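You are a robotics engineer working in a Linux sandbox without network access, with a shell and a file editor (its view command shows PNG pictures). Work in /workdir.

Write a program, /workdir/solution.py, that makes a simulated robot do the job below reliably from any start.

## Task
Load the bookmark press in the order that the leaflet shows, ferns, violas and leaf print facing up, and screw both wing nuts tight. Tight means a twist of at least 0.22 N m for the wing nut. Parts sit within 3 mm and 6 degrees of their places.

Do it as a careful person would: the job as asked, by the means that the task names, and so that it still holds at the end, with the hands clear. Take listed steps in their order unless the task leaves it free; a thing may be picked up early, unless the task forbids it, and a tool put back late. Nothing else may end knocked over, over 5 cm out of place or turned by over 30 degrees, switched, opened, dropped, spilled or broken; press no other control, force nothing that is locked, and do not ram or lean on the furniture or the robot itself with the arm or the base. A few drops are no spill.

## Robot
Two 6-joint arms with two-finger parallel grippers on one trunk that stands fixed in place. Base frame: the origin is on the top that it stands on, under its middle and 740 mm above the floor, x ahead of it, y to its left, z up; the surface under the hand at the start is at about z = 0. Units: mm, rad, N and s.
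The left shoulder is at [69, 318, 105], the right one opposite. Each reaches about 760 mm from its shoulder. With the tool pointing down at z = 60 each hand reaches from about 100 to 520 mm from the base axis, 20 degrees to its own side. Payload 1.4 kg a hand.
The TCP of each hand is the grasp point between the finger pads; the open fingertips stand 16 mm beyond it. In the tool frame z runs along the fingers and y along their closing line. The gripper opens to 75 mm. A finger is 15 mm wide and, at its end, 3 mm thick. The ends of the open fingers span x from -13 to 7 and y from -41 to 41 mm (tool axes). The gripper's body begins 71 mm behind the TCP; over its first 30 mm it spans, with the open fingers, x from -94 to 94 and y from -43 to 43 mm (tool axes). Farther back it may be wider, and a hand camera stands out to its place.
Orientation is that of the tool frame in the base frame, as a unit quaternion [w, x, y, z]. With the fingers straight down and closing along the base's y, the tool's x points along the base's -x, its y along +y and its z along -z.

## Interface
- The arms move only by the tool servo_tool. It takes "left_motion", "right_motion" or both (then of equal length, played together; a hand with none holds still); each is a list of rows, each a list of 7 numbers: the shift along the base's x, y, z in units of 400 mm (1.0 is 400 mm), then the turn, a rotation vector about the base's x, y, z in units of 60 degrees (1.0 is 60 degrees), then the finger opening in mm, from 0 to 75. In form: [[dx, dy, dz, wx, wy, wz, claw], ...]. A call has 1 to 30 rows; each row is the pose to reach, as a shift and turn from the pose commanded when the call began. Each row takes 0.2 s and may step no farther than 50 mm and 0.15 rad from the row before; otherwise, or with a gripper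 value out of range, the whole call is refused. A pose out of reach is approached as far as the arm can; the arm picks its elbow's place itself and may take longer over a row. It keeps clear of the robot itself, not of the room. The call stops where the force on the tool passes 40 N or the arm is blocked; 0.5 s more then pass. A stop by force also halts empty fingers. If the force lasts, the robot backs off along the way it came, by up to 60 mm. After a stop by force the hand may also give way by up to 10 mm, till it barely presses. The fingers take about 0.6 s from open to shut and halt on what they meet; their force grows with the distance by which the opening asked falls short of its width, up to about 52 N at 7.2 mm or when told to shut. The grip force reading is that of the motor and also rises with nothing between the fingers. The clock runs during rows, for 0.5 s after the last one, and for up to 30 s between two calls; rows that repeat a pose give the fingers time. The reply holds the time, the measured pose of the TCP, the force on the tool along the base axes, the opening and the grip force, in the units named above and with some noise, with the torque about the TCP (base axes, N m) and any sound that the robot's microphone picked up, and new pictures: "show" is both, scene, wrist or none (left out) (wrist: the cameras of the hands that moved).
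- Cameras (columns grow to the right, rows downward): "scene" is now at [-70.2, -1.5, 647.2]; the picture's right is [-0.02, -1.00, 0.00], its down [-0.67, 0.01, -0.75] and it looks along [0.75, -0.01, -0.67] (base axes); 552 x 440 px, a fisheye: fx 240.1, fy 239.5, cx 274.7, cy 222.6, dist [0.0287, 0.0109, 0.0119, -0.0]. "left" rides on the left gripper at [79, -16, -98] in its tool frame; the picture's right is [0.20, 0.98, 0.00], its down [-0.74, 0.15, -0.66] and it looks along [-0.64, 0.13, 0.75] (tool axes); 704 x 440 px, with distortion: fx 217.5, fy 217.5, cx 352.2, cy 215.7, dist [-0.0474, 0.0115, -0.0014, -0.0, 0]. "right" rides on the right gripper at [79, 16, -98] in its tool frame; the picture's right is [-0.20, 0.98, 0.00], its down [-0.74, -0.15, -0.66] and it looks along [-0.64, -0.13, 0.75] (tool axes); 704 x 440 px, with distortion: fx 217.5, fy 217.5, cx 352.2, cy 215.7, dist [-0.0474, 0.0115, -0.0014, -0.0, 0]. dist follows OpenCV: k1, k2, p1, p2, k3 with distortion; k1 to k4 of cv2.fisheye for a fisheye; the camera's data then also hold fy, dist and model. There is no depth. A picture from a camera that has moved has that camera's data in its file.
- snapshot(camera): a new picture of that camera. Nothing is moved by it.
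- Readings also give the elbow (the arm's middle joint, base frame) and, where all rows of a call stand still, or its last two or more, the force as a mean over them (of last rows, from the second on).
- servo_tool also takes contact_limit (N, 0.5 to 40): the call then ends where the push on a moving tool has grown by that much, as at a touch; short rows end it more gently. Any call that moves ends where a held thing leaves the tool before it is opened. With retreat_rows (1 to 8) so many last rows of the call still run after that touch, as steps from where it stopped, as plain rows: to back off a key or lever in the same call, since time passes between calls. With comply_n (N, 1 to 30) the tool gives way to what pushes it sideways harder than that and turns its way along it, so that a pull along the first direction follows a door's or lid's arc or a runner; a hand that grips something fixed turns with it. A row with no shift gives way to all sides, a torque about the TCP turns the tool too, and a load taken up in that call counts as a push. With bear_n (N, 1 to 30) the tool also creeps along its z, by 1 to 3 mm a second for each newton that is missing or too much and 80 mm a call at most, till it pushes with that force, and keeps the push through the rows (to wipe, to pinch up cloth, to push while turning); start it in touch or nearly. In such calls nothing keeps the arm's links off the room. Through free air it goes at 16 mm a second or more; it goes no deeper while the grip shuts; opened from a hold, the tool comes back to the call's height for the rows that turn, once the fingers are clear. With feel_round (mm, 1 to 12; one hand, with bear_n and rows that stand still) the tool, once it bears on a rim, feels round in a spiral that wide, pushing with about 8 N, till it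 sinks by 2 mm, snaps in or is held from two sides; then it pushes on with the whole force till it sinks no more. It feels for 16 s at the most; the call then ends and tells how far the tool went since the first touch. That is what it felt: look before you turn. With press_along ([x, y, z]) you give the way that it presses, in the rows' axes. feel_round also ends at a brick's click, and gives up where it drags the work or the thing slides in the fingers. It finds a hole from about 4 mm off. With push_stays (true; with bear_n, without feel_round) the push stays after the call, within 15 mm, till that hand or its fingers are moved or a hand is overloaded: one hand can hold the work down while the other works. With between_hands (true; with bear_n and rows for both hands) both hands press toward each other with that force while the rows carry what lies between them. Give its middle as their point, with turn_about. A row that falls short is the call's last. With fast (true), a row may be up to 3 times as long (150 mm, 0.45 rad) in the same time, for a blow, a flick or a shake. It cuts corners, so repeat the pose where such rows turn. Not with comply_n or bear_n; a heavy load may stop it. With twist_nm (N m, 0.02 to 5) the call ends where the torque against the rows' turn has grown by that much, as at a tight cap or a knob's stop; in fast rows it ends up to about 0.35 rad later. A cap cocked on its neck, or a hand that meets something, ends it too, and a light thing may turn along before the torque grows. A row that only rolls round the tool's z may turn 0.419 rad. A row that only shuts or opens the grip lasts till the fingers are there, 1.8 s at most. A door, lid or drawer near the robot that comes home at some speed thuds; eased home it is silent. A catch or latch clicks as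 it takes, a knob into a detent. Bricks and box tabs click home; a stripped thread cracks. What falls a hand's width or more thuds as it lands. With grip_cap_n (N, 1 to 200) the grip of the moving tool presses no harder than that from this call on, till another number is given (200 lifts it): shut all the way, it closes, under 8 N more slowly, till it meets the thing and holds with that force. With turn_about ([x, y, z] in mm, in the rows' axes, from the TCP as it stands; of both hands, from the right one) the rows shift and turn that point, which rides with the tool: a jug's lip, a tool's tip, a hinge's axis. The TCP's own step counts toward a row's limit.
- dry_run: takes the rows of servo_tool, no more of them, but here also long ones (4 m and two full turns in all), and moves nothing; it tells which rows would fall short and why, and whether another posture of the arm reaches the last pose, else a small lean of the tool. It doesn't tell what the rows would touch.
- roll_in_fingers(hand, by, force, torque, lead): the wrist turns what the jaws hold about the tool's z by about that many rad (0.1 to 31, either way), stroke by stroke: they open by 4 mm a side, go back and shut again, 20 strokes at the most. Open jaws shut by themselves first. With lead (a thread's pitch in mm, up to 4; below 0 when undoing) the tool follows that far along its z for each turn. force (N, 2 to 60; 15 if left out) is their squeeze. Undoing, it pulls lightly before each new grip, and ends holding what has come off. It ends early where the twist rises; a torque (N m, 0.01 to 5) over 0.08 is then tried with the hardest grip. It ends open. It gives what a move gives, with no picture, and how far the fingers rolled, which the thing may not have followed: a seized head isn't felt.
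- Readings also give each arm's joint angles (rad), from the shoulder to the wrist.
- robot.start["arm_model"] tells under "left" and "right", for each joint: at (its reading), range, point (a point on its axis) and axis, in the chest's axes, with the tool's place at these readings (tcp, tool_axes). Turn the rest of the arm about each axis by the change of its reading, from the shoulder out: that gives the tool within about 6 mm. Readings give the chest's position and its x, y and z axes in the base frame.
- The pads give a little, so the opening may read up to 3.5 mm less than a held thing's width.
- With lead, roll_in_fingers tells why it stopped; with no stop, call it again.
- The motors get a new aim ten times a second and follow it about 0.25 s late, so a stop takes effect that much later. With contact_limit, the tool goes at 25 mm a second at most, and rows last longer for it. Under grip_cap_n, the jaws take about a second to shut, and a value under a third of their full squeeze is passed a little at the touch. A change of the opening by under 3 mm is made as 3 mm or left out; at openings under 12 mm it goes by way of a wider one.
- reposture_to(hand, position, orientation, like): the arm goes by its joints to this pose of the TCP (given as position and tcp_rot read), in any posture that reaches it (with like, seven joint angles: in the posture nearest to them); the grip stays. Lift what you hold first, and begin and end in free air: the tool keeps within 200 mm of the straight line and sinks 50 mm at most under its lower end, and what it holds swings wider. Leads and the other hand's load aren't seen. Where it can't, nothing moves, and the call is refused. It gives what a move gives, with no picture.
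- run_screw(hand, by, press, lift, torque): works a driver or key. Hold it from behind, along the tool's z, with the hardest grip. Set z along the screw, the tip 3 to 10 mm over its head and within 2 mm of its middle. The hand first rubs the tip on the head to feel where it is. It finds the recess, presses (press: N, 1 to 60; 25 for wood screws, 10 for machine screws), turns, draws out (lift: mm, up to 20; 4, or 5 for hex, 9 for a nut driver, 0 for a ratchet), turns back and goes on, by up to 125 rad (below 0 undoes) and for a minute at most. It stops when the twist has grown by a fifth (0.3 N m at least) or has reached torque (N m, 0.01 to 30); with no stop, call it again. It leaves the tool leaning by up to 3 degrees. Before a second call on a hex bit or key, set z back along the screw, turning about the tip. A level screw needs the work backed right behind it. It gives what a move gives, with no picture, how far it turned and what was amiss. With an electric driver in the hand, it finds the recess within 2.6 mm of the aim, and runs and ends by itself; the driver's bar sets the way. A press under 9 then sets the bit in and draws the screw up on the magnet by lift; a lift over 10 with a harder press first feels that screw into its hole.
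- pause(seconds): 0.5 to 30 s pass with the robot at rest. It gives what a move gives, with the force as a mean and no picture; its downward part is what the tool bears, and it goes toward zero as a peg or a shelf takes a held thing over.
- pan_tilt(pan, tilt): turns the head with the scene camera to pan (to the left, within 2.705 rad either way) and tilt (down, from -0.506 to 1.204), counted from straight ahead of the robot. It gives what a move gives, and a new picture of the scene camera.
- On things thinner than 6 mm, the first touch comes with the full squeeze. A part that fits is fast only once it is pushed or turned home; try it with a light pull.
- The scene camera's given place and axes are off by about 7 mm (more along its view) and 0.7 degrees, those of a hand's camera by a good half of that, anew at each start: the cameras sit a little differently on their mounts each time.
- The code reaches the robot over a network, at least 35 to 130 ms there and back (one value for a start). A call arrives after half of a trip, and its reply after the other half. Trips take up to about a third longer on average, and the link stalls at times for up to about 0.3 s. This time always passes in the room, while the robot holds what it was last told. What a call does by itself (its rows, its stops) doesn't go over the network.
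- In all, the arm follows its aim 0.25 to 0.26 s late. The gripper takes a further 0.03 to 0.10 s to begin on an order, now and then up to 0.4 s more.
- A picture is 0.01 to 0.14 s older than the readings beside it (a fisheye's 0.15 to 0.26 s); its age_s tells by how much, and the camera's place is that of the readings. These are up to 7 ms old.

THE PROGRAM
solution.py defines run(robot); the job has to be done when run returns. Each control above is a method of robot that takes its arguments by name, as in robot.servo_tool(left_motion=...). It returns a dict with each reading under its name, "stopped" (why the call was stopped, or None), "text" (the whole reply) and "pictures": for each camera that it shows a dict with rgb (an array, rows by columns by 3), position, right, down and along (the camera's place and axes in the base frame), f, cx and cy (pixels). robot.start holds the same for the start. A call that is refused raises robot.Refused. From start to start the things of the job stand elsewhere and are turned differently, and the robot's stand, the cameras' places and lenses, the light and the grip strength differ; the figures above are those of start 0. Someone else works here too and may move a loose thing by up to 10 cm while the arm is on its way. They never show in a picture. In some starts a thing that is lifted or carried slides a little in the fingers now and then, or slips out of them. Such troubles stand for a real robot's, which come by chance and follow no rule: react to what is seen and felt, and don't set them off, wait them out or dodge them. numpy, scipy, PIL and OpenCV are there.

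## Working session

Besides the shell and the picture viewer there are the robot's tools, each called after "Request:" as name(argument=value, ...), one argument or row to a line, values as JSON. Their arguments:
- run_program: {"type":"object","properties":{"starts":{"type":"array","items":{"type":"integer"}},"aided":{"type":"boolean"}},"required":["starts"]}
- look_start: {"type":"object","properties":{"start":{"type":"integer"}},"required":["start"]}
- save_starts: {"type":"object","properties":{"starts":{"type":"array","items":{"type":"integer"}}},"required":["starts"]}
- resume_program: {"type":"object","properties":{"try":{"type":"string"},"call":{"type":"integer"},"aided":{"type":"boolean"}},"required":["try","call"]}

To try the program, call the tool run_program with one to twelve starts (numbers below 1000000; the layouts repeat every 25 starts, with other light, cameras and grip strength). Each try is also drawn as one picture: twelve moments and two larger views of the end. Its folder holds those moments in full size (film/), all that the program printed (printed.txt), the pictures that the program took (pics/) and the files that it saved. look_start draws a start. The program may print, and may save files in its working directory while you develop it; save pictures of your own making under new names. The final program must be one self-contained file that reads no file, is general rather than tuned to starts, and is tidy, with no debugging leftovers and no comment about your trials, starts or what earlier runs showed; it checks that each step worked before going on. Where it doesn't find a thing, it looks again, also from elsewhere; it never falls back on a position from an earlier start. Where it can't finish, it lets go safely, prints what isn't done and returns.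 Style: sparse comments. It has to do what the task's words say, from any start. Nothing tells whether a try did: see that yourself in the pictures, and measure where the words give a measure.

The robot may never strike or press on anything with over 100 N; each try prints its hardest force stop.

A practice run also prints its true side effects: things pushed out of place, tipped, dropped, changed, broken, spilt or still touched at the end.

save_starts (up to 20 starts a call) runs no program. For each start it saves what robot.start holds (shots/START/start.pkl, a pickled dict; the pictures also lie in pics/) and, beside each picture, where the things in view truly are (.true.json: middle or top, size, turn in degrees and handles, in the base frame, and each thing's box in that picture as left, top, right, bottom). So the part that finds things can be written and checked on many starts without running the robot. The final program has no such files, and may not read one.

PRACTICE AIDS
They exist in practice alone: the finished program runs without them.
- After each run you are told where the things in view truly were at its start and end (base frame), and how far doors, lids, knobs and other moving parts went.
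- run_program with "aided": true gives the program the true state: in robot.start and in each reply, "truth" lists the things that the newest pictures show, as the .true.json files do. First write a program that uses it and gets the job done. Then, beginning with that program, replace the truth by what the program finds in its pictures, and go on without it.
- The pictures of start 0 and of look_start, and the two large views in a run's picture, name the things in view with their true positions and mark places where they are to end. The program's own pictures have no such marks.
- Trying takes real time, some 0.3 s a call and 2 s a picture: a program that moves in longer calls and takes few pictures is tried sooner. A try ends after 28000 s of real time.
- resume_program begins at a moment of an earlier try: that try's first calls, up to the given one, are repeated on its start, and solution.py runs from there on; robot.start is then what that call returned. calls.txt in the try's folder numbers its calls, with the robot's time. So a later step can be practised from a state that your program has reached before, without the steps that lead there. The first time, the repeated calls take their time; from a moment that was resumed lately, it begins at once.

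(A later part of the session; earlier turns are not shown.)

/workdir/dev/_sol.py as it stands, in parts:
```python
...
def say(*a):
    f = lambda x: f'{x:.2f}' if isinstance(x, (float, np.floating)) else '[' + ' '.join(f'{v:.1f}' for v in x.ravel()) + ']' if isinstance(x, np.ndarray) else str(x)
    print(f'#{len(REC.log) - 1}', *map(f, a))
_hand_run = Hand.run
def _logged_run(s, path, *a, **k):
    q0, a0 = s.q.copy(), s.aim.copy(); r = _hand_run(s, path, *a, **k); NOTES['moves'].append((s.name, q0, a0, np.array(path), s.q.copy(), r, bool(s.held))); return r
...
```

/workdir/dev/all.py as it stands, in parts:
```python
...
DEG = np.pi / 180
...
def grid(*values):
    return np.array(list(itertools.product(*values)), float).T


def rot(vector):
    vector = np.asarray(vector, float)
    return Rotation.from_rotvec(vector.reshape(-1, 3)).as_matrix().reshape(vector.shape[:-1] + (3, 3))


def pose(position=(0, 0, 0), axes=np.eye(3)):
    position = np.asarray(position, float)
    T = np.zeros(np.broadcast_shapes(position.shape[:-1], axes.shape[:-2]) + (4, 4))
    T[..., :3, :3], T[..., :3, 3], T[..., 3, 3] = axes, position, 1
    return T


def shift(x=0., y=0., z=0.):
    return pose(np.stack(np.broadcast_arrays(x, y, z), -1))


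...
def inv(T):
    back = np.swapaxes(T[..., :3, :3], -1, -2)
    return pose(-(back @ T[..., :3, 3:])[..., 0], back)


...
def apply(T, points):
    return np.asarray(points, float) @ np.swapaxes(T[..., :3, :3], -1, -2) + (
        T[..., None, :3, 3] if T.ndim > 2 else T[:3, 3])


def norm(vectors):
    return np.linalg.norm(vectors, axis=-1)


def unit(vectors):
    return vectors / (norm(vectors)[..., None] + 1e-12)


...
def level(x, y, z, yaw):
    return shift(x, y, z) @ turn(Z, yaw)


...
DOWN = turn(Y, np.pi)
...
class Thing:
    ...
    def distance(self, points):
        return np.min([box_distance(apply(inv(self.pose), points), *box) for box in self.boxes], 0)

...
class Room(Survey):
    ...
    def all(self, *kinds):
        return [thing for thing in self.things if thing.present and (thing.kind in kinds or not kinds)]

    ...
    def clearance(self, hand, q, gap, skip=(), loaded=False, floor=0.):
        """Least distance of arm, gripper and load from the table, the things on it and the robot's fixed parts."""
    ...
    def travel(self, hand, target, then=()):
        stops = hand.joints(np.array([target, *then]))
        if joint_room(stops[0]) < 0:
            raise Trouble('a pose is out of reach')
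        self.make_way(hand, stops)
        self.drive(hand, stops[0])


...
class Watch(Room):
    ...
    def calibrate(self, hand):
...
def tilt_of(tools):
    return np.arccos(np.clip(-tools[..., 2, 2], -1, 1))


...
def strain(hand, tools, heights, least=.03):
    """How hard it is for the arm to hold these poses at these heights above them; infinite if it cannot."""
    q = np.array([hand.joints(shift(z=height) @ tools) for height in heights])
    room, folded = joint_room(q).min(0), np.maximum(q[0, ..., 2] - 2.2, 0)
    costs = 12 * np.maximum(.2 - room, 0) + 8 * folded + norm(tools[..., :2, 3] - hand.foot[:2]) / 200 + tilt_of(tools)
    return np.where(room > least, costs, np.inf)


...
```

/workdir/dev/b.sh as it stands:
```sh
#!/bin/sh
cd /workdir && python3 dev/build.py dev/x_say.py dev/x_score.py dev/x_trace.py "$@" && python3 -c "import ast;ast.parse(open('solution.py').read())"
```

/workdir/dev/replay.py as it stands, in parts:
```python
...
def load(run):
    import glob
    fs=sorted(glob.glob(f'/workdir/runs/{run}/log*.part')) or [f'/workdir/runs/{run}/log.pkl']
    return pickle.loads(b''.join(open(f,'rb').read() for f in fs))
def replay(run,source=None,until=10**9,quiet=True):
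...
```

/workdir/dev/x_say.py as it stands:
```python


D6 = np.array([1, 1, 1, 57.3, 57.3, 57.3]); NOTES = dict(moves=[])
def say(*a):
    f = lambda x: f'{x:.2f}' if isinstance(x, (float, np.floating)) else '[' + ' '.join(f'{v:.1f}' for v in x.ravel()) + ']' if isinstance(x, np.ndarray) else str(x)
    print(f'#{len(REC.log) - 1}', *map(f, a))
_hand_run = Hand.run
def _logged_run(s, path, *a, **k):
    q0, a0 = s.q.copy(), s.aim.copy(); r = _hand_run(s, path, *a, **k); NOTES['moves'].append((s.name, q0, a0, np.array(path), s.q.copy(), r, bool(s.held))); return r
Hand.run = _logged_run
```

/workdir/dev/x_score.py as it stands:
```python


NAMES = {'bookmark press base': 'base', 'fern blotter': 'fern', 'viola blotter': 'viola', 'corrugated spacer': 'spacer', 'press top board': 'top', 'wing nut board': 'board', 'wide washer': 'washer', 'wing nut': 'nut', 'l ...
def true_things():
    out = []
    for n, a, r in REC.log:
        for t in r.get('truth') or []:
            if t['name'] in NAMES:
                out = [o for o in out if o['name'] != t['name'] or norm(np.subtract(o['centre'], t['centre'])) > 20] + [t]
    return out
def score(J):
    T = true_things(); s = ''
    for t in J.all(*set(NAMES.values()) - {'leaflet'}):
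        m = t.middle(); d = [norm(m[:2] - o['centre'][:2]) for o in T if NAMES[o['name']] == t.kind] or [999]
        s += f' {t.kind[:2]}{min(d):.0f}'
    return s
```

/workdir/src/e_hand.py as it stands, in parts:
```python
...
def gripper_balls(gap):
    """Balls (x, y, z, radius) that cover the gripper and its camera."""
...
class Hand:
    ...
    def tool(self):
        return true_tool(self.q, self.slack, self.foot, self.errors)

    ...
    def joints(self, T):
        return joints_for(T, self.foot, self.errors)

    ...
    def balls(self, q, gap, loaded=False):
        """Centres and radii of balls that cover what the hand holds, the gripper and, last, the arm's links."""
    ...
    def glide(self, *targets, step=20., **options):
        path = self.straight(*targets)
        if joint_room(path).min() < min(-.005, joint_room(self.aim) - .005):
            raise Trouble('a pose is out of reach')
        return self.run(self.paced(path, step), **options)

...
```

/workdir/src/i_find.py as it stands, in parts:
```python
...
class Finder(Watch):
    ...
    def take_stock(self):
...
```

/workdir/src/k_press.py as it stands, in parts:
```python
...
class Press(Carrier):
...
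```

```bash
cd /workdir; cat dev/x_truth.py; cd dev; python3 - <<'E'
from replay import *
for run,a,b in (('030_start4',274,279),('030_start3',270,275),('030_start10',351,357)):
    log,notes=load(run)
    for i in range(a,b+1):
        n,ar,r=log[i]
        if n=='servo_tool':
            h='left' if 'left_motion' in ar else 'right'
            print(run,i,r[h+'_position'],r[h+'_ft_force'],r[h+'_wrist_torque'],r[h+'_joint angles'],r['stopped'], [l for l in r['text'].split('\n') if not l.startswith(('left','right','time','chest','head'))])
for run,ii in (('030_start7',[252]),('030_start10',[387,392])):
    log,notes=load(run)
    for i in ii: print(log[i][2]['text'])
E
```

```text
FLAT = np.array([10, 10, .3, .2 * DEG, .2 * DEG, 3 * DEG])
def from_truth(job, truth, noise=1., seed=0):
    rng = np.random.default_rng(seed); rests = [t for t in truth if 'rest' in t['name']]
    for t in truth:
        n = t['name']; c = np.array(t['centre'], float); yaw = t['yaw'] * DEG; sp = FLAT; T = level(c[0], c[1], 0, yaw)
        if 'base' in n: k = 'base'
        elif 'rest' in n:
            for y in ((-72, 0, 72) if 'blotter' in n else (-32, 32)): job.add(Thing('rest', T @ turn(Z, np.pi / 2) @ shift(y=y), FLAT))
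            continue
        elif 'blotter' in n or 'spacer' in n: k = n.split()[0].replace('corrugated', 'spacer'); T = T @ shift(z=c[2] + 2)
        elif n == 'wing nut board': k = 'board'
        elif n == 'wide washer': k = 'washer'; T = T @ shift(z=c[2] + 1); sp = np.array([10, 10, .3, .5 * DEG, .5 * DEG, .1 * DEG])
        elif n == 'leaflet': k = 'leaflet'; T = T @ shift(y=-96) @ LEAFLET_LEAN; sp = np.array([10, 5, 8, .7 * DEG, 2 * DEG, DEG])
        elif n == 'press top board':
            k = 'top'; T = level(*c, yaw); sp = np.array([10, 10, 4, 6 * DEG, 3 * DEG, 3 * DEG])
            if t['tilt']:
                h = t['foot_top_z'][1] - t['foot_top_z'][0]; a = t['tilt'] * DEG
                r = min(rests, key=lambda r: norm(np.array(r['centre']) - c))['centre'] if rests else c + 1; l = apply(inv(T), r)
                ph = min(np.linspace(0, np.pi / 2, 30), key=lambda p: abs(np.sin(a) * (200 * np.cos(p) + 50 * np.sin(p)) + 12 * np.cos(a) - h))
                up = np.array([np.sign(l[0]) * np.cos(ph), np.sign(l[1]) * np.sin(ph), 0]); T = T @ pose(axes=rot(np.cross(up, Z) * a))
            T = T @ shift(z=6)
        elif n == 'wing nut' and t['tilt'] < 20: k = 'nut'; T = T @ shift(z=t['foot_top_z'][0]); sp = FLAT
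        elif n == 'wing nut': k = 'nut'; T = level(c[0], c[1], 8.4, yaw) @ turn(X, np.pi / 2) @ shift(z=-10.5); sp = np.array([10, .5, 10, 3 * DEG, 6 * DEG, 10 * DEG])
        else: continue
        d = level(*(rng.normal(size=2) * 3 * noise), 0, 0)
        th = job.add(Thing(k, d @ T, sp)); th.true = T
def all_truth(n):
    import json
    out = {}
    for c in ('scene', 'left', 'right'):
        for t in json.load(open(f'/workdir/shots/{n}/pics/000_{c}.true.json'))['things']: out[(t['name'], tuple(t['centre']))] = t
    return list(out.values())
030_start4 275 [354.0, 149.8, 35.5] [0.3, 0.1, 1.7] [0.02, 0.07, 0.01] [0.899, 0.305, 0.0, 2.107, 0.733, 2.234, -1.435] None []
030_start4 276 [355.1, 150.5, 34.8] [-1.4, -1.4, 3.8] [-0.2, 0.4, 0.03] [0.895, 0.307, 0.0, 2.108, 0.73, 2.234, -1.44] None []
030_start4 277 [355.2, 150.0, 34.4] [-3.4, 0.6, 8.5] [-0.46, 0.94, 0.07] [0.895, 0.309, 0.0, 2.108, 0.726, 2.234, -1.443] None []
030_start4 278 [355.3, 150.3, 34.4] [-2.1, -2.4, 11.4] [-0.51, 1.23, 0.07] [0.895, 0.309, 0.0, 2.11, 0.724, 2.234, -1.447] None []
030_start4 279 [358.1, 147.7, 35.4] [-1.3, -1.6, 9.9] [-0.39, 0.93, 0.03] [0.894, 0.311, 0.0, 2.105, 0.712, 2.238, -1.443] None []
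030_start3 271 [237.9, -108.2, 31.0] [-1.0, -0.6, 2.3] [-0.12, -0.19, -0.06] [0.267, 0.396, 0.0, 2.133, 1.025, 0.857, 1.063] None []
030_start3 272 [237.8, -107.9, 30.8] [-2.4, -3.6, 6.8] [-0.62, -0.61, -0.39] [0.267, 0.398, 0.0, 2.135, 1.023, 0.853, 1.058] None []
030_start3 273 [239.2, -107.1, 32.0] [-1.6, -2.6, 11.5] [-0.84, -0.89, -0.33] [0.26, 0.4, 0.0, 2.138, 1.014, 0.834, 1.059] None []
030_start3 274 [238.8, -106.7, 32.0] [-0.5, -3.3, 12.3] [-0.95, -1.03, -0.36] [0.262, 0.4, 0.0, 2.14, 1.012, 0.833, 1.058] None []
030_start3 275 [234.9, -109.6, 35.7] [-3.4, -6.1, 14.3] [-1.03, -1.12, -0.74] [0.253, 0.403, 0.0, 2.138, 1.052, 0.829, 1.051] None []
030_start10 352 [193.5, -377.5, 35.5] [-0.4, -0.2, -0.7] [-0.02, 0.01, -0.02] [-0.328, -0.016, 0.0, 2.278, 1.089, 1.702, -0.202] None []
030_start10 353 [193.0, -377.3, 30.2] [1.6, -0.3, 3.3] [0.06, -0.39, -0.02] [-0.328, -0.005, 0.0, 2.292, 1.066, 1.702, -0.202] None []
030_start10 354 [193.4, -377.3, 29.8] [-0.8, -0.9, 6.3] [0.17, -0.68, -0.05] [-0.326, -0.003, 0.0, 2.292, 1.065, 1.702, -0.202] None []
030_start10 355 [194.1, -377.7, 28.9] [-1.7, -1.4, 10.6] [0.31, -1.18, -0.14] [-0.328, -0.003, 0.0, 2.293, 1.058, 1.7, -0.206] None []
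030_start10 356 [194.4, -377.3, 28.4] [-0.4, -0.3, 12.2] [0.34, -1.22, -0.15] [-0.326, -0.007, 0.0, 2.297, 1.054, 1.7, -0.206] None []
030_start10 357 [195.6, -371.9, 26.5] [-0.7, 1.7, 11.2] [0.13, -1.08, 0.15] [-0.323, -0.009, 0.0, 2.302, 1.049, 1.663, -0.22] None []
time: 455.1
left_position: [240.1, 353.4, 146.6]
left_tcp_rot: [0.007, -0.117, 0.993, 0.004]
left_ft_force: [0.2, 1.1, 0.0]
left_wrist_torque: [0.0, -0.02, -0.03]
left_finger_gap: 60.4
left_grasp_force: 0.0
left_joint angles: [-0.274, -0.164, 0.0, 1.887, 1.403, 1.576, -0.038]
left_elbow: [37.7, 294.0, 365.0]
right_position: [202.5, 254.4, 72.1]
right_tcp_rot: [-0.188, 0.977, -0.093, -0.026]
right_ft_force: [-1.6, -7.5, -1.6]
right_wrist_torque: [0.04, 0.0, -0.06]
right_finger_gap: 40.0
right_grasp_force: 0.0
right_joint angles: [1.37, 0.944, 0.0, 0.709, 1.114, 1.482, -1.564]
right_elbow: [107.0, -71.1, 259.8]
right hand out of reach, approached as far as the arm can: row 3 (row 3: the arm would meet the other arm; short by 8.0 mm and 0.0 rad)
right joints allow a turn about the tool's z of: [0.0, 0.0]
chest position: [0.0, -0.0, 105.0]
chest axes: [[1.0, 0.0, 0.0], [0.0, 1.0, 0.0], [0.0, 0.0, 1.0]]
head pan, tilt: [-0.302, 0.998]
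time: 789.2
left_position: [211.1, -339.6, 91.3]
left_tcp_rot: [0.06, -0.005, 0.927, -0.369]
left_ft_force: [0.2, 2.7, 0.5]
left_wrist_torque: [-0.01, -0.03, 0.01]
left_finger_gap: 40.0
left_grasp_force: 0.1
left_joint angles: [1.246, 1.07, 0.0, 0.592, 0.719, 1.459, 1.302]
left_elbow: [140.1, 61.9, 232.0]
left hand out of reach, approached as far as the arm can: row 26 (row 26: the arm would meet the other arm; short by 7.0 mm and 0.017 rad)
right_position: [177.0, -441.3, 151.6]
right_tcp_rot: [0.003, 0.397, 0.917, -0.041]
right_ft_force: [-0.9, 0.8, -1.1]
right_wrist_torque: [-0.02, -0.04, 0.0]
right_finger_gap: 60.5
right_grasp_force: 0.1
right_joint angles: [-0.812, -0.202, 0.0, 1.897, 1.408, 1.646, 0.003]
right_elbow: [37.1, -276.0, 364.0]
left joints allow a turn about the tool's z of: [0.175, -0.698]
chest position: [-0.2, 0.0, 104.9]
chest axes: [[1.0, 0.0, 0.0], [0.0, 1.0, 0.0], [0.0, 0.0, 1.0]]
head pan, tilt: [0.0, 1.0]
time: 798.5
left_position: [200.4, -342.1, 126.5]
left_tcp_rot: [0.056, -0.004, 0.916, -0.397]
left_ft_force: [0.9, -2.4, 0.2]
left_wrist_torque: [0.04, 0.0, -0.01]
left_finger_gap: 40.0
left_grasp_force: 0.1
left_joint angles: [1.26, 1.011, 0.0, 0.604, 0.709, 1.45, 1.323]
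left_elbow: [134.1, 68.2, 245.0]
left hand out of reach, approached as far as the arm can: row 2 (row 2: the arm would meet the other arm; short by 27.0 mm and 0.035 rad)
right_position: [170.7, -433.6, 201.7]
right_tcp_rot: [0.081, 0.395, 0.912, -0.071]
right_ft_force: [-0.2, -0.4, -0.1]
right_wrist_torque: [0.02, 0.02, 0.0]
right_finger_gap: 75.0
right_grasp_force: 0.0
right_joint angles: [-0.815, -0.34, 0.0, 1.778, 1.496, 1.635, -0.005]
right_elbow: [13.0, -250.0, 353.8]
left joints allow a turn about the tool's z of: [0.175, -0.698]
chest position: [-0.2, 0.0, 104.9]
chest axes: [[1.0, 0.0, 0.0], [0.0, 1.0, 0.0], [0.0, 0.0, 1.0]]
head pan, tilt: [0.0, 1.0]
```

```bash
cd /workdir/dev; cat lib.py; cat > c1.py <<'E'
from replay import *
np.set_printoptions(precision=1,suppress=True)
run,i=sys.argv[1],int(sys.argv[2])
G,F=replay(run,until=i+1);globals().update({k:v for k,v in G.items() if k!='run'})
h=F['run']['self'] if 'self' in F['run'] else F['_logged_run']['s']
T=h.tool();f,t=h.force,h.torque*1000
r=np.array([-t[1],t[0],0])/f[2]
print('tcp',T[:3,3],'tilt',tilt_of(T)/DEG,'contact xy',T[:3,3]+r)
for z in (0,8,16,46,58):
    rz=z-T[2,3];p=T[:3,3]+[(-t[1]+rz*f[0])/f[2],(t[0]+rz*f[1])/f[2],rz];print(z,p,apply(inv(T),p),[(th.kind,round(float(th.distance(p[None])[0]))) for th in J.all() if th.distance(p[None])[0]<30])
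c,rad=h.balls(h.q,h.gap);k=np.argsort(c[:,2]-rad)
print([(apply(inv(T),c[j]).round().tolist(),round(c[j,2]-rad[j])) for j in k if rad[j]>11][:4])
import pickle;pickle.dump((T,),open('/tmp/T.pkl','wb'))
E
(python3 c1.py 030_start4 278 > /tmp/a.txt &  python3 c1.py 030_start3 274 > /tmp/b.txt; wait); python3 c1.py 030_start10 356; cat /tmp/a.txt /tmp/b.txt
```

```text
import glob,pickle,sys,time,json
exec(compile(''.join(open(f).read() for f in sorted(glob.glob('/workdir/src/*.py'))),'/workdir/dev/all.py','exec'))
open('/workdir/dev/all.py','w').write(''.join(open(f).read() for f in sorted(glob.glob('/workdir/src/*.py'))))
np.set_printoptions(precision=2,suppress=True,linewidth=170)
D6=np.array([1,1,1,57.3,57.3,57.3])
def load(run):
    log,notes=pickle.load(open(f'/workdir/runs/{run}/log.pkl','rb'))
    for n,a,r in log:
        for p in r['pictures'].values(): p['rgb']=cv2.imdecode(p['rgb'],1)
    return log,notes
class Fake:
    def __init__(s,log): s.start=log[0][2]
def cal(n):
    d=pickle.load(open(f'/workdir/dev/cal{n}.pkl','rb'));vs=[]
    for x in d['views']:
        v=View(x['lens'],x['camera']);v.tool=x['tool'];v.open=(x['open']>.5).astype(np.uint8);vs.append(v)
    return d['truth'],d['things'],vs
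def zoom(v,T,size,px=300,lines=(),gain=None):
    "virtual pinhole camera aimed at T's origin, covering size mm"
    c=v.camera[:3,3];z=unit(T[:3,3]-c);d=norm(T[:3,3]-c);x=unit(np.cross(z,Z)) if abs(z[2])<.99 else X;y=np.cross(z,x)
    g=(np.arange(px)-px/2+.5)*size/px;P=T[:3,3]+g[None,:,None]*x+g[:,None,None]*y
    w=v.project(np.eye(4),P.reshape(-1,3)).reshape(px,px,2).astype(np.float32)
    im=cv2.remap(v.rgb(0),w,None,cv2.INTER_CUBIC);im=(im*(gain or 235/np.percentile(im,99.5))).clip(0,255).astype(np.uint8)[...,::-1].copy()
    for L in lines:
        p=apply(T,L)-c;uv=np.c_[p@x,p@y]/(p@z)[:,None]*d*px/size+px/2-.5
        if len(L)>30:
            for q in uv: cv2.circle(im,tuple(q.round().astype(int)),1,(0,255,0),-1)
        else: cv2.polylines(im,[(uv*16).astype(np.int32)],False,(0,255,0),1,cv2.LINE_AA,4)
    return im
def sheet(ims,cols,out='/workdir/a.png'):
    ims=list(ims)
    while len(ims)%cols: ims.append(ims[0]*0)
    cv2.imwrite(out,np.vstack([np.hstack(ims[i:i+cols]) for i in range(0,len(ims),cols)]))
def seen(v,T): return sample(v.open,v.project(T,np.zeros((1,3))))[0]>.99 and (inv(v.camera)@T)[2,3]>20
def wire(lo,hi):
    c=box_corners(lo,hi);return [c[[0,1,3,2,0,4,5,7,6,4]],c[[1,5]],c[[3,7]],c[[2,6]]]
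def rectify(v,T,half,px,gain=None):
    g=(np.arange(px)-px/2+.5)*2*half/px;P=np.stack([*np.meshgrid(g,-g),np.zeros((px,px))],-1)
    im=cv2.remap(v.rgb(0),v.project(T,P.reshape(-1,3)).reshape(px,px,2).astype(np.float32),None,cv2.INTER_CUBIC)
    return (im*(gain or 235/np.percentile(im,99.5))).clip(0,255).astype(np.uint8)[...,::-1].copy()
ended: End('131 differs')
tcp [ 245.43 -426.59  125.69] tilt 10.997092518553233 contact xy [ 245.43 -466.59  125.69]
0 [  94.61 -516.87    0.  ] [ -33.85 -163.72  136.9 ] [('spacer', 23)]
8 [ 104.21 -513.67    8.  ] [ -34.15 -153.8   128.67] [('spacer', 10)]
16 [ 113.81 -510.47   16.  ] [ -34.44 -143.87  120.44] [('spacer', 0)]
46 [ 149.81 -498.47   46.  ] [ -35.55 -106.64   89.57] [('spacer', 25)]
58 [ 164.21 -493.67   58.  ] [-36.   -91.75  77.22] []
[([146.0, -155.0, -70.0], 127), ([-6.0, 49.0, -60.0], 173), ([-5.0, -50.0, -60.0], 174), ([-30.0, 49.0, -60.0], 178)]
ended: End('174 differs')
tcp [301.   -77.19  73.37] tilt 5.829080846707098 contact xy [258.14 -62.9   73.37]
0 [289.58 -52.42   0.  ] [ 31.58 -12.93  70.44] [('base', 0)]
8 [286.15 -53.56   8.  ] [ 29.49 -16.25  62.59] [('base', -8)]
16 [282.73 -54.71  16.  ] [ 27.4  -19.58  54.74] [('base', -6)]
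46 [269.87 -58.99  46.  ] [ 19.56 -32.04  25.29] [('base', 17)]
58 [264.73 -60.71  58.  ] [ 16.43 -37.02  13.52] []
[([302.0, -223.0, -113.0], 112), ([-5.0, -36.0, -60.0], 121), ([-5.0, 37.0, -60.0], 122), ([-29.0, -36.0, -60.0], 124)]
ended: End('25 differs')
tcp [425.19 423.47 141.67] tilt 23.761063088562675 contact xy [375.19 398.47 141.67]
0 [410.61 185.97   0.  ] [233.58 143.64  38.71] [('board', 18)]
8 [408.61 197.97   8.  ] [220.31 138.54  35.57] [('board', 24)]
16 [406.61 209.97  16.  ] [207.04 133.43  32.43] []
46 [399.11 254.97  46.  ] [157.27 114.3   20.66] []
58 [396.11 272.97  58.  ] [137.37 106.64  15.95] []
[([-62.0, 326.0, -118.0], 127), ([-6.0, 49.0, -60.0], 171), ([-30.0, 49.0, -60.0], 178), ([-6.0, 50.0, -72.0], 182)]
```

```bash
cd /workdir; cat dev/build.py; cat > dev/x_shape.py <<'E'


def run(robot):
    J = Press(robot); J.take_stock(); h = J.hands[1]; J.calibrate(h); out = []
    x, y, yaw = grid((300, 360, 420), (-320, -400), np.arange(24) * 15 * DEG)
    for gap, tilt, phis in ((40, 20, (0, 180)), (40, 46, (0, 30, -30, 150, 180, 210)), (56, 46, (150, 180, 210)), (40, 62, (0, 30, -30, 60, -60, 90, 120, 150, 180, 210, 240, 270)), (2, 52, (120, 150, 180, 210, 240))):
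        for phi in phis:
            n = np.array([np.sin(tilt * DEG) * np.cos(phi * DEG), np.sin(tilt * DEG) * np.sin(phi * DEG), np.cos(tilt * DEG)])
            b = gripper_balls(gap); model = (b[:, :3] @ n + b[:, 3]).max()
            tools = level(x, y, model + 30, yaw) @ DOWN @ pose(axes=rot(unit(np.cross(n, Z)) * tilt * DEG))
            c = strain(h, tools, (0, -40)) + 99 * (J.clearance(h, h.joints(tools), gap) < 20)
            T = tools[np.argmin(c + .2 * norm(h.joints(tools) - h.aim))]; h.opening = gap
            try:
                J.travel(h, T); zs = []
                for d in np.arange(6, 60, 3.):
                    h.run([h.joints(shift(z=-d) @ T)], rest=0); zs.append((h.tool()[2, 3], h.force[2]))
                    if h.force[2] > 5: break
                t = h.tool(); f, m = h.force, h.torque * 1000; rz = -t[2, 3]
                p = apply(inv(t), t[:3, 3] + [(-m[1] + rz * f[0]) / f[2], (m[0] + rz * f[1]) / f[2], rz]); n = -t[2, :3]
                say(gap, tilt, phi, 'beyond model', t[2, 3] - (b[:, :3] @ n + b[:, 3]).max(), 'h', t[2, 3], n * 100, p); out.append((gap, n, t[2, 3], p))
                h.glide(T)
            except Trouble as e: pass
    NOTES['shape'] = out
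E
dev/b.sh dev/x_shape.py
```

```text
import sys,glob
parts=sorted(glob.glob('/workdir/src/*.py'))+sys.argv[1:]
if len(sys.argv)>1: parts.append('/workdir/dev/tail_log.py')
open('/workdir/solution.py','w').write(''.join(open(f).read() for f in parts).rstrip()+'\n')
```

Request:
run_program(
  starts=[0],
  aided=true,
)

```text
start 0: the program ran to its end; ended at 525 s after 403 calls; force stops 0; side effects: none; picture: runs/031_start0/film.png
truly, at the start (base frame, mm): bookmark press base middle [309.0, 313.0, 29.0], turned 97.0 degrees; fern blotter middle [498.0, 478.0, 18.0], turned -34.0 degrees; corrugated spacer middle [228.0, 100.0, 18.0], turned -48.0 degrees; viola blotter middle [453.0, 412.0, 18.0], turned -34.0 degrees; corrugated spacer middle [543.0, 545.0, 18.0], turned -34.0 degrees; press top board middle [168.0, 47.0, 22.0], turned -48.0 degrees; wide washer middle [397.0, 204.0, 19.0], turned -133.0 degrees; wing nut middle [388.0, 46.0, 9.0], turned 154.0 degrees; wing nut middle [542.0, 180.0, 9.0], turned 72.0 degrees; yard pilea middle [199.0, -475.0, 98.0], turned 153.0 degrees; blotter rest middle [498.0, 478.0, 8.0], turned -124.0 degrees; leaflet middle [587.0, -29.0, 133.0], turned -131.0 degrees; press board rest middle [198.0, 74.0, 8.0], turned -138.0 degrees
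truly, at the end (base frame, mm): bookmark press base middle [309.0, 313.0, 29.0], turned 97.0 degrees; fern blotter middle [498.0, 478.0, 18.0], turned -34.0 degrees; corrugated spacer middle [228.0, 100.0, 18.0], turned -48.0 degrees; viola blotter middle [453.0, 412.0, 18.0], turned -34.0 degrees; corrugated spacer middle [543.0, 545.0, 18.0], turned -34.0 degrees; press top board middle [168.0, 47.0, 22.0], turned -48.0 degrees; wing nut middle [388.0, 46.0, 9.0], turned 154.0 degrees; wing nut middle [542.0, 180.0, 9.0], turned 72.0 degrees; wing nut board middle [382.0, 188.0, 10.0], turned -133.0 degrees; yard pilea middle [191.0, -471.0, 98.0], turned 168.0 degrees; press board rest middle [198.0, 74.0, 8.0], turned -138.0 degrees; blotter rest middle [498.0, 478.0, 8.0], turned -124.0 degrees; leaflet middle [587.0, -29.0, 133.0], turned -131.0 degrees
#47 search viola
#53 search spacer
#100 40 20 0 beyond model 1.40 h 18.23 [33.9 -0.3 94.1] [13.4 22.6 14.6]
#113 40 20 180 beyond model 1.71 h 18.28 [-34.0 -0.2 94.0] [-8.8 -25.2 16.2]
#127 40 46 0 beyond model 0.60 h 16.04 [72.2 -0.7 69.2] [10.3 20.0 12.7]
#141 40 46 30 beyond model 1.25 h 23.56 [62.6 36.1 69.1] [7.8 18.7 17.2]
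#155 40 46 -30 beyond model 1.36 h 23.66 [62.4 -35.9 69.4] [13.9 -21.7 10.3]
#165 40 46 150 beyond model 14.70 h 36.58 [-62.5 36.1 69.2] [-103.0 48.3 -65.3]
#173 40 46 180 beyond model 16.17 h 31.07 [-72.2 0.6 69.2] [-91.7 27.8 -51.1]
#182 40 46 210 beyond model 14.78 h 36.58 [-62.7 -35.6 69.3] [-95.7 -36.8 -52.7]
#189 56 46 150 beyond model 14.56 h 39.34 [-62.2 36.1 69.5] [-79.1 20.5 -24.8]
#197 56 46 180 beyond model 15.71 h 30.63 [-72.1 0.4 69.3] [-89.9 35.2 -49.5]
#205 56 46 210 beyond model 15.25 h 39.94 [-62.8 -35.9 69.1] [-89.2 -52.5 -50.4]
#221 40 62 0 beyond model -7.94 h 40.75 [88.5 -0.0 46.6] [115.2 27.9 -131.3]
#237 40 62 30 beyond model -11.03 h 34.18 [76.1 44.3 47.4] [120.3 54.6 -172.1]
#258 40 62 -30 beyond model -23.24 h 22.41 [76.3 -44.3 47.1] [67.4 -0.0 -61.6]
#272 40 62 60 beyond model 0.60 h 27.12 [43.1 77.7 45.9] [-3.1 33.9 4.6]
#285 40 62 -60 beyond model 1.45 h 27.90 [44.5 -76.4 46.7] [4.8 -25.1 14.0]
#300 40 62 90 beyond model 0.30 h 26.79 [-2.3 89.1 45.3] [-14.9 26.6 6.0]
#310 40 62 120 beyond model 7.61 h 49.16 [-44.3 76.6 46.6] [-84.6 46.9 -52.0]
#318 40 62 150 beyond model 14.61 h 64.95 [-76.8 44.0 46.6] [-99.3 30.8 -53.4]
#327 40 62 180 beyond model 12.75 h 57.82 [-88.7 -0.4 46.2] [-100.2 -17.6 -67.3]
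#336 40 62 210 beyond model 14.57 h 65.06 [-76.6 -44.5 46.4] [-98.5 -31.9 -52.9]
#347 40 62 240 beyond model 7.72 h 48.97 [-44.2 -76.5 46.9] [-91.9 -49.1 -62.3]
#349 TROUBLE the right arm was stopped: stopped in row 23 (right hand): the arm was blocked; the commanded pose is now the measured one run/_logged_run/drive/travel/run
#363 2 52 120 beyond model -3.76 h 18.95 [-38.4 68.1 62.3] [-82.4 27.1 -50.0]
#372 2 52 150 beyond model 11.36 h 38.88 [-67.6 38.9 62.6] [-92.7 23.0 -52.3]
#380 2 52 180 beyond model 17.16 h 39.58 [-77.9 -0.4 62.7] [-93.3 -1.4 -52.9]
#389 2 52 210 beyond model 10.93 h 38.38 [-67.2 -39.5 62.6] [-80.1 -14.6 -34.0]
#402 2 52 240 beyond model -3.84 h 19.11 [-38.3 -68.4 62.1] [-75.6 -32.0 -51.1]
cpu 62 MB 427
```

```bash
cd /workdir
cat src/f_survey.py; python3 - <<'E'
import json,collections
c=collections.Counter()
for n in range(25):
    out={}
    for cam in ('scene','left','right'):
        for t in json.load(open(f'/workdir/shots/{n}/pics/000_{cam}.true.json'))['things']:
            if t['name']=='wing nut': out[tuple(t['centre'])]=t
    print(n,[(t['centre'],t['yaw'],t['tilt']) for t in out.values()])
E
ls dev/*.json
```

```text
# ---------------------------------------------------------------- the map and the arms' errors

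VIEW_NOISE = np.diag(np.r_[[.35] * 3, [.1 * DEG] * 3] ** 2)
SHAPE_NOISE = np.diag(np.r_[.15, .15, .4, .5 * DEG, .15 * DEG, .08 * DEG] ** 2)


def box_distance(points, low, high):
    beyond = np.maximum(np.subtract(low, points), points - high)
    return norm(np.maximum(beyond, 0)) + np.minimum(beyond.max(-1), 0)


class Thing:
    """A thing as long as it lies still; once it has moved, a new one takes over."""

    def __init__(self, kind, T, spread):
        self.kind, self.print = kind, kind if kind in LOOKS else None
        self.model, self.boxes = SHAPES[kind]
        self.top = {'base': BASE_TOP, 'board': BOARD_TOP}.get(kind, 0.)
        self.expect(T, spread)

    def expect(self, T, spread):
        self.pose, self.prior, self.spread, self.present = T, T, spread, True
        self.stiffness = np.linalg.inv(covariance(spread))
        return self

    def at(self, T, spread):
        return copy.copy(self).expect(T, spread)

    def face(self):
        return self.pose @ shift(z=self.top)

    def middle(self):
        return apply(self.pose, self.corners().mean(0))

    def distance(self, points):
        return np.min([box_distance(apply(inv(self.pose), points), *box) for box in self.boxes], 0)

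    def corners(self):
        return np.vstack([box_corners(*box) for box in self.boxes])

    def balls(self):
        """Balls (x, y, z, radius) that cover the thing."""
        balls = []
        for low, high in np.array(self.boxes, float):
            radius = (high - low).min() / 2
            lines = [np.linspace(a + radius, b - radius, int(np.ceil((b - a - 2 * radius) / 24)) + 1)
                     for a, b in zip(low, high)]
            balls += [(*centre, radius) for centre in itertools.product(*lines)]
        return np.array(balls)


class Survey:
    """Estimates the arms' errors and the things' poses together from all wrist pictures."""

    def __init__(self, hands):
        self.hands, self.things, self.views = hands, [], []
        self.solve()

    def columns(self, item):
        size = len(ERROR_SPREAD)
        if isinstance(item, Hand):
            return np.arange(size) + size * self.hands.index(item)
        return np.arange(6) + size * len(self.hands) + 6 * self.things.index(item)

    def add(self, thing):
        self.things.append(thing)
        self.covariance = block_diag(self.covariance, np.linalg.inv(thing.stiffness))
        return thing

    def renew(self, thing, T, spread):
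        thing.present = False
        return self.add(thing.at(T, spread))

    def doubt(self, view, thing):
        """Covariance of the thing's pose as it should appear in the view."""
        carry = adjoint(inv(thing.pose) @ view.camera)
        slope = np.c_[-carry @ view.hand.camera_slopes([view])[0], np.eye(6)]
        used = np.r_[self.columns(view.hand), self.columns(thing)]
        return slope @ self.covariance[np.ix_(used, used)] @ slope.T + carry @ VIEW_NOISE @ carry.T + SHAPE_NOISE

    def sight(self, view, thing, widen=2.):
        view.sightings.pop(thing, None)
        if view.outline(thing.model, thing.pose)[4] < .3 or norm(view.eye(thing.pose)) > 450:
            return None
        fit = locate(view, thing.model, thing.pose, self.doubt(view, thing) * widen ** 2)
        if thing.print and thing.kind != 'base' and not resembles(view, fit.pose @ shift(z=thing.top), thing.print):
            fit.score = 0.
        if fit.score > (.4 if thing.print else .36) and fit.share > .3:
            sizes, ways = np.linalg.eigh(np.linalg.solve(np.eye(6) + fit.information @ SHAPE_NOISE, fit.information))
            view.sightings[thing] = (inv(view.camera) @ fit.pose, (ways * np.sqrt(abs(sizes))).T)
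        return fit

    def take(self, view):
        view.sightings, view.things = {}, [thing for thing in self.things if thing.present and thing.model]
        self.views.append(view)
        view.fits = {thing: self.sight(view, thing) for thing in view.things}
        self.solve()
        return view

    def review(self, views):
        for view in views:
            view.fits = {thing: self.sight(view, thing) for thing in view.things}
        self.solve()

    def solve(self, scales=(30, 10, 4, 4)):
        for scale in scales:
            normal = block_diag(*[np.diag(ERROR_SPREAD ** -2.)] * len(self.hands), *[t.stiffness for t in self.things])
            pull = -normal @ np.concatenate([hand.errors for hand in self.hands]
                                            + [log6(inv(t.prior) @ t.pose) for t in self.things])
            for hand in self.hands:
                views = [view for view in self.views if view.hand is hand and view.sightings]
                for view, slope in zip(views, hand.camera_slopes(views) if views else ()):
                    used = np.concatenate([self.columns(item) for item in (hand, *view.sightings)])
                    rows, misses, trust = self.equations(view, slope, scale)
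                    normal[np.ix_(used, used)] += rows.T @ trust @ rows
                    pull[used] -= rows.T @ trust @ misses
            self.covariance = np.linalg.inv(normal)
            step = self.covariance @ pull
            for hand in self.hands:
                hand.errors = hand.errors + step[self.columns(hand)]
            for thing in self.things:
                thing.pose = thing.pose @ exp6(step[self.columns(thing)])
            for view in self.views:
                view.hand.place_view(view)

    @staticmethod
    def equations(view, slope, scale):
        roots, carries, misses, view.astray = [], [], [], {}
        for thing, (local, root) in view.sightings.items():
            carry, miss = root @ adjoint(inv(local)), root @ log6(inv(view.camera @ local) @ thing.pose)
            view.astray[thing] = np.sqrt(miss @ np.linalg.solve(np.eye(6) + carry @ VIEW_NOISE @ carry.T, miss))
            weight = 1 / np.hypot(1, view.astray[thing] / scale)
            roots.append(weight * root), carries.append(weight * carry), misses.append(weight * miss)
        carries = np.vstack(carries)
        trust = np.linalg.inv(np.eye(len(carries)) + carries @ VIEW_NOISE @ carries.T)
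        return np.c_[-carries @ slope, block_diag(*roots)], np.concatenate(misses), trust


0 [([388.0, 46.0, 9.0], 154.0, 90), ([542.0, 180.0, 9.0], 72.0, 90)]
1 [([205.0, 136.0, 9.0], -60.0, 90), ([199.0, -1.0, 9.0], -70.0, 90)]
2 [([447.0, -134.0, 9.0], -113.0, 90), ([459.0, -214.0, 9.0], -142.0, 90)]
3 [([514.0, 201.0, 9.0], 50.0, 90), ([123.0, -17.0, 9.0], 31.0, 90)]
4 [([190.0, -140.0, 9.0], 164.0, 90), ([433.0, -44.0, 9.0], 36.0, 90)]
5 [([416.0, 197.0, 9.0], -12.0, 90), ([419.0, 27.0, 9.0], 106.0, 90)]
6 [([521.0, 206.0, 9.0], 128.0, 90), ([418.0, 77.0, 9.0], -159.0, 90)]
7 [([478.0, 168.0, 9.0], -85.0, 90), ([231.0, 228.0, 9.0], 85.0, 90)]
8 [([187.0, -217.0, 9.0], 120.0, 90), ([494.0, -152.0, 9.0], 15.0, 90)]
9 [([334.0, 56.0, 8.0], 169.0, 90), ([230.0, 49.0, 9.0], -31.0, 90)]
10 [([414.0, -245.0, 15.0], -114.0, 97)]
11 [([356.0, 340.0, 9.0], -110.0, 90), ([443.0, 117.0, 9.0], -2.0, 90)]
12 [([476.0, 206.0, 9.0], -7.0, 90), ([233.0, 326.0, 9.0], -157.0, 90)]
13 [([415.0, 47.0, 9.0], 51.0, 90), ([435.0, 140.0, 9.0], 92.0, 90)]
14 [([423.0, -322.0, 9.0], 130.0, 90), ([438.0, -244.0, 9.0], 59.0, 90)]
15 [([410.0, 202.0, 8.0], 110.0, 90), ([223.0, 336.0, 9.0], 93.0, 90)]
16 [([437.0, 134.0, 9.0], 25.0, 90), ([482.0, 230.0, 9.0], -93.0, 90)]
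17 [([465.0, 295.0, 9.0], -137.0, 90), ([524.0, 239.0, 17.0], 46.0, 90)]
18 [([379.0, 409.0, 9.0], -121.0, 90), ([563.0, 208.0, 9.0], 176.0, 90)]
19 [([417.0, 87.0, 9.0], -42.0, 90), ([400.0, 255.0, 9.0], -158.0, 90)]
20 [([400.0, 56.0, 9.0], 159.0, 90), ([231.0, 239.0, 9.0], -103.0, 90)]
21 [([305.0, -8.0, 9.0], -90.0, 90), ([457.0, 83.0, 9.0], -67.0, 90)]
22 [([399.0, 88.0, 8.0], -1.0, 90), ([445.0, 7.0, 9.0], 131.0, 90)]
23 [([491.0, 186.0, 9.0], 62.0, 90)]
24 [([459.0, 138.0, 9.0], 78.0, 90), ([425.0, 63.0, 9.0], -162.0, 90)]ls: cannot access 'dev/*.json': No such file or directory
```

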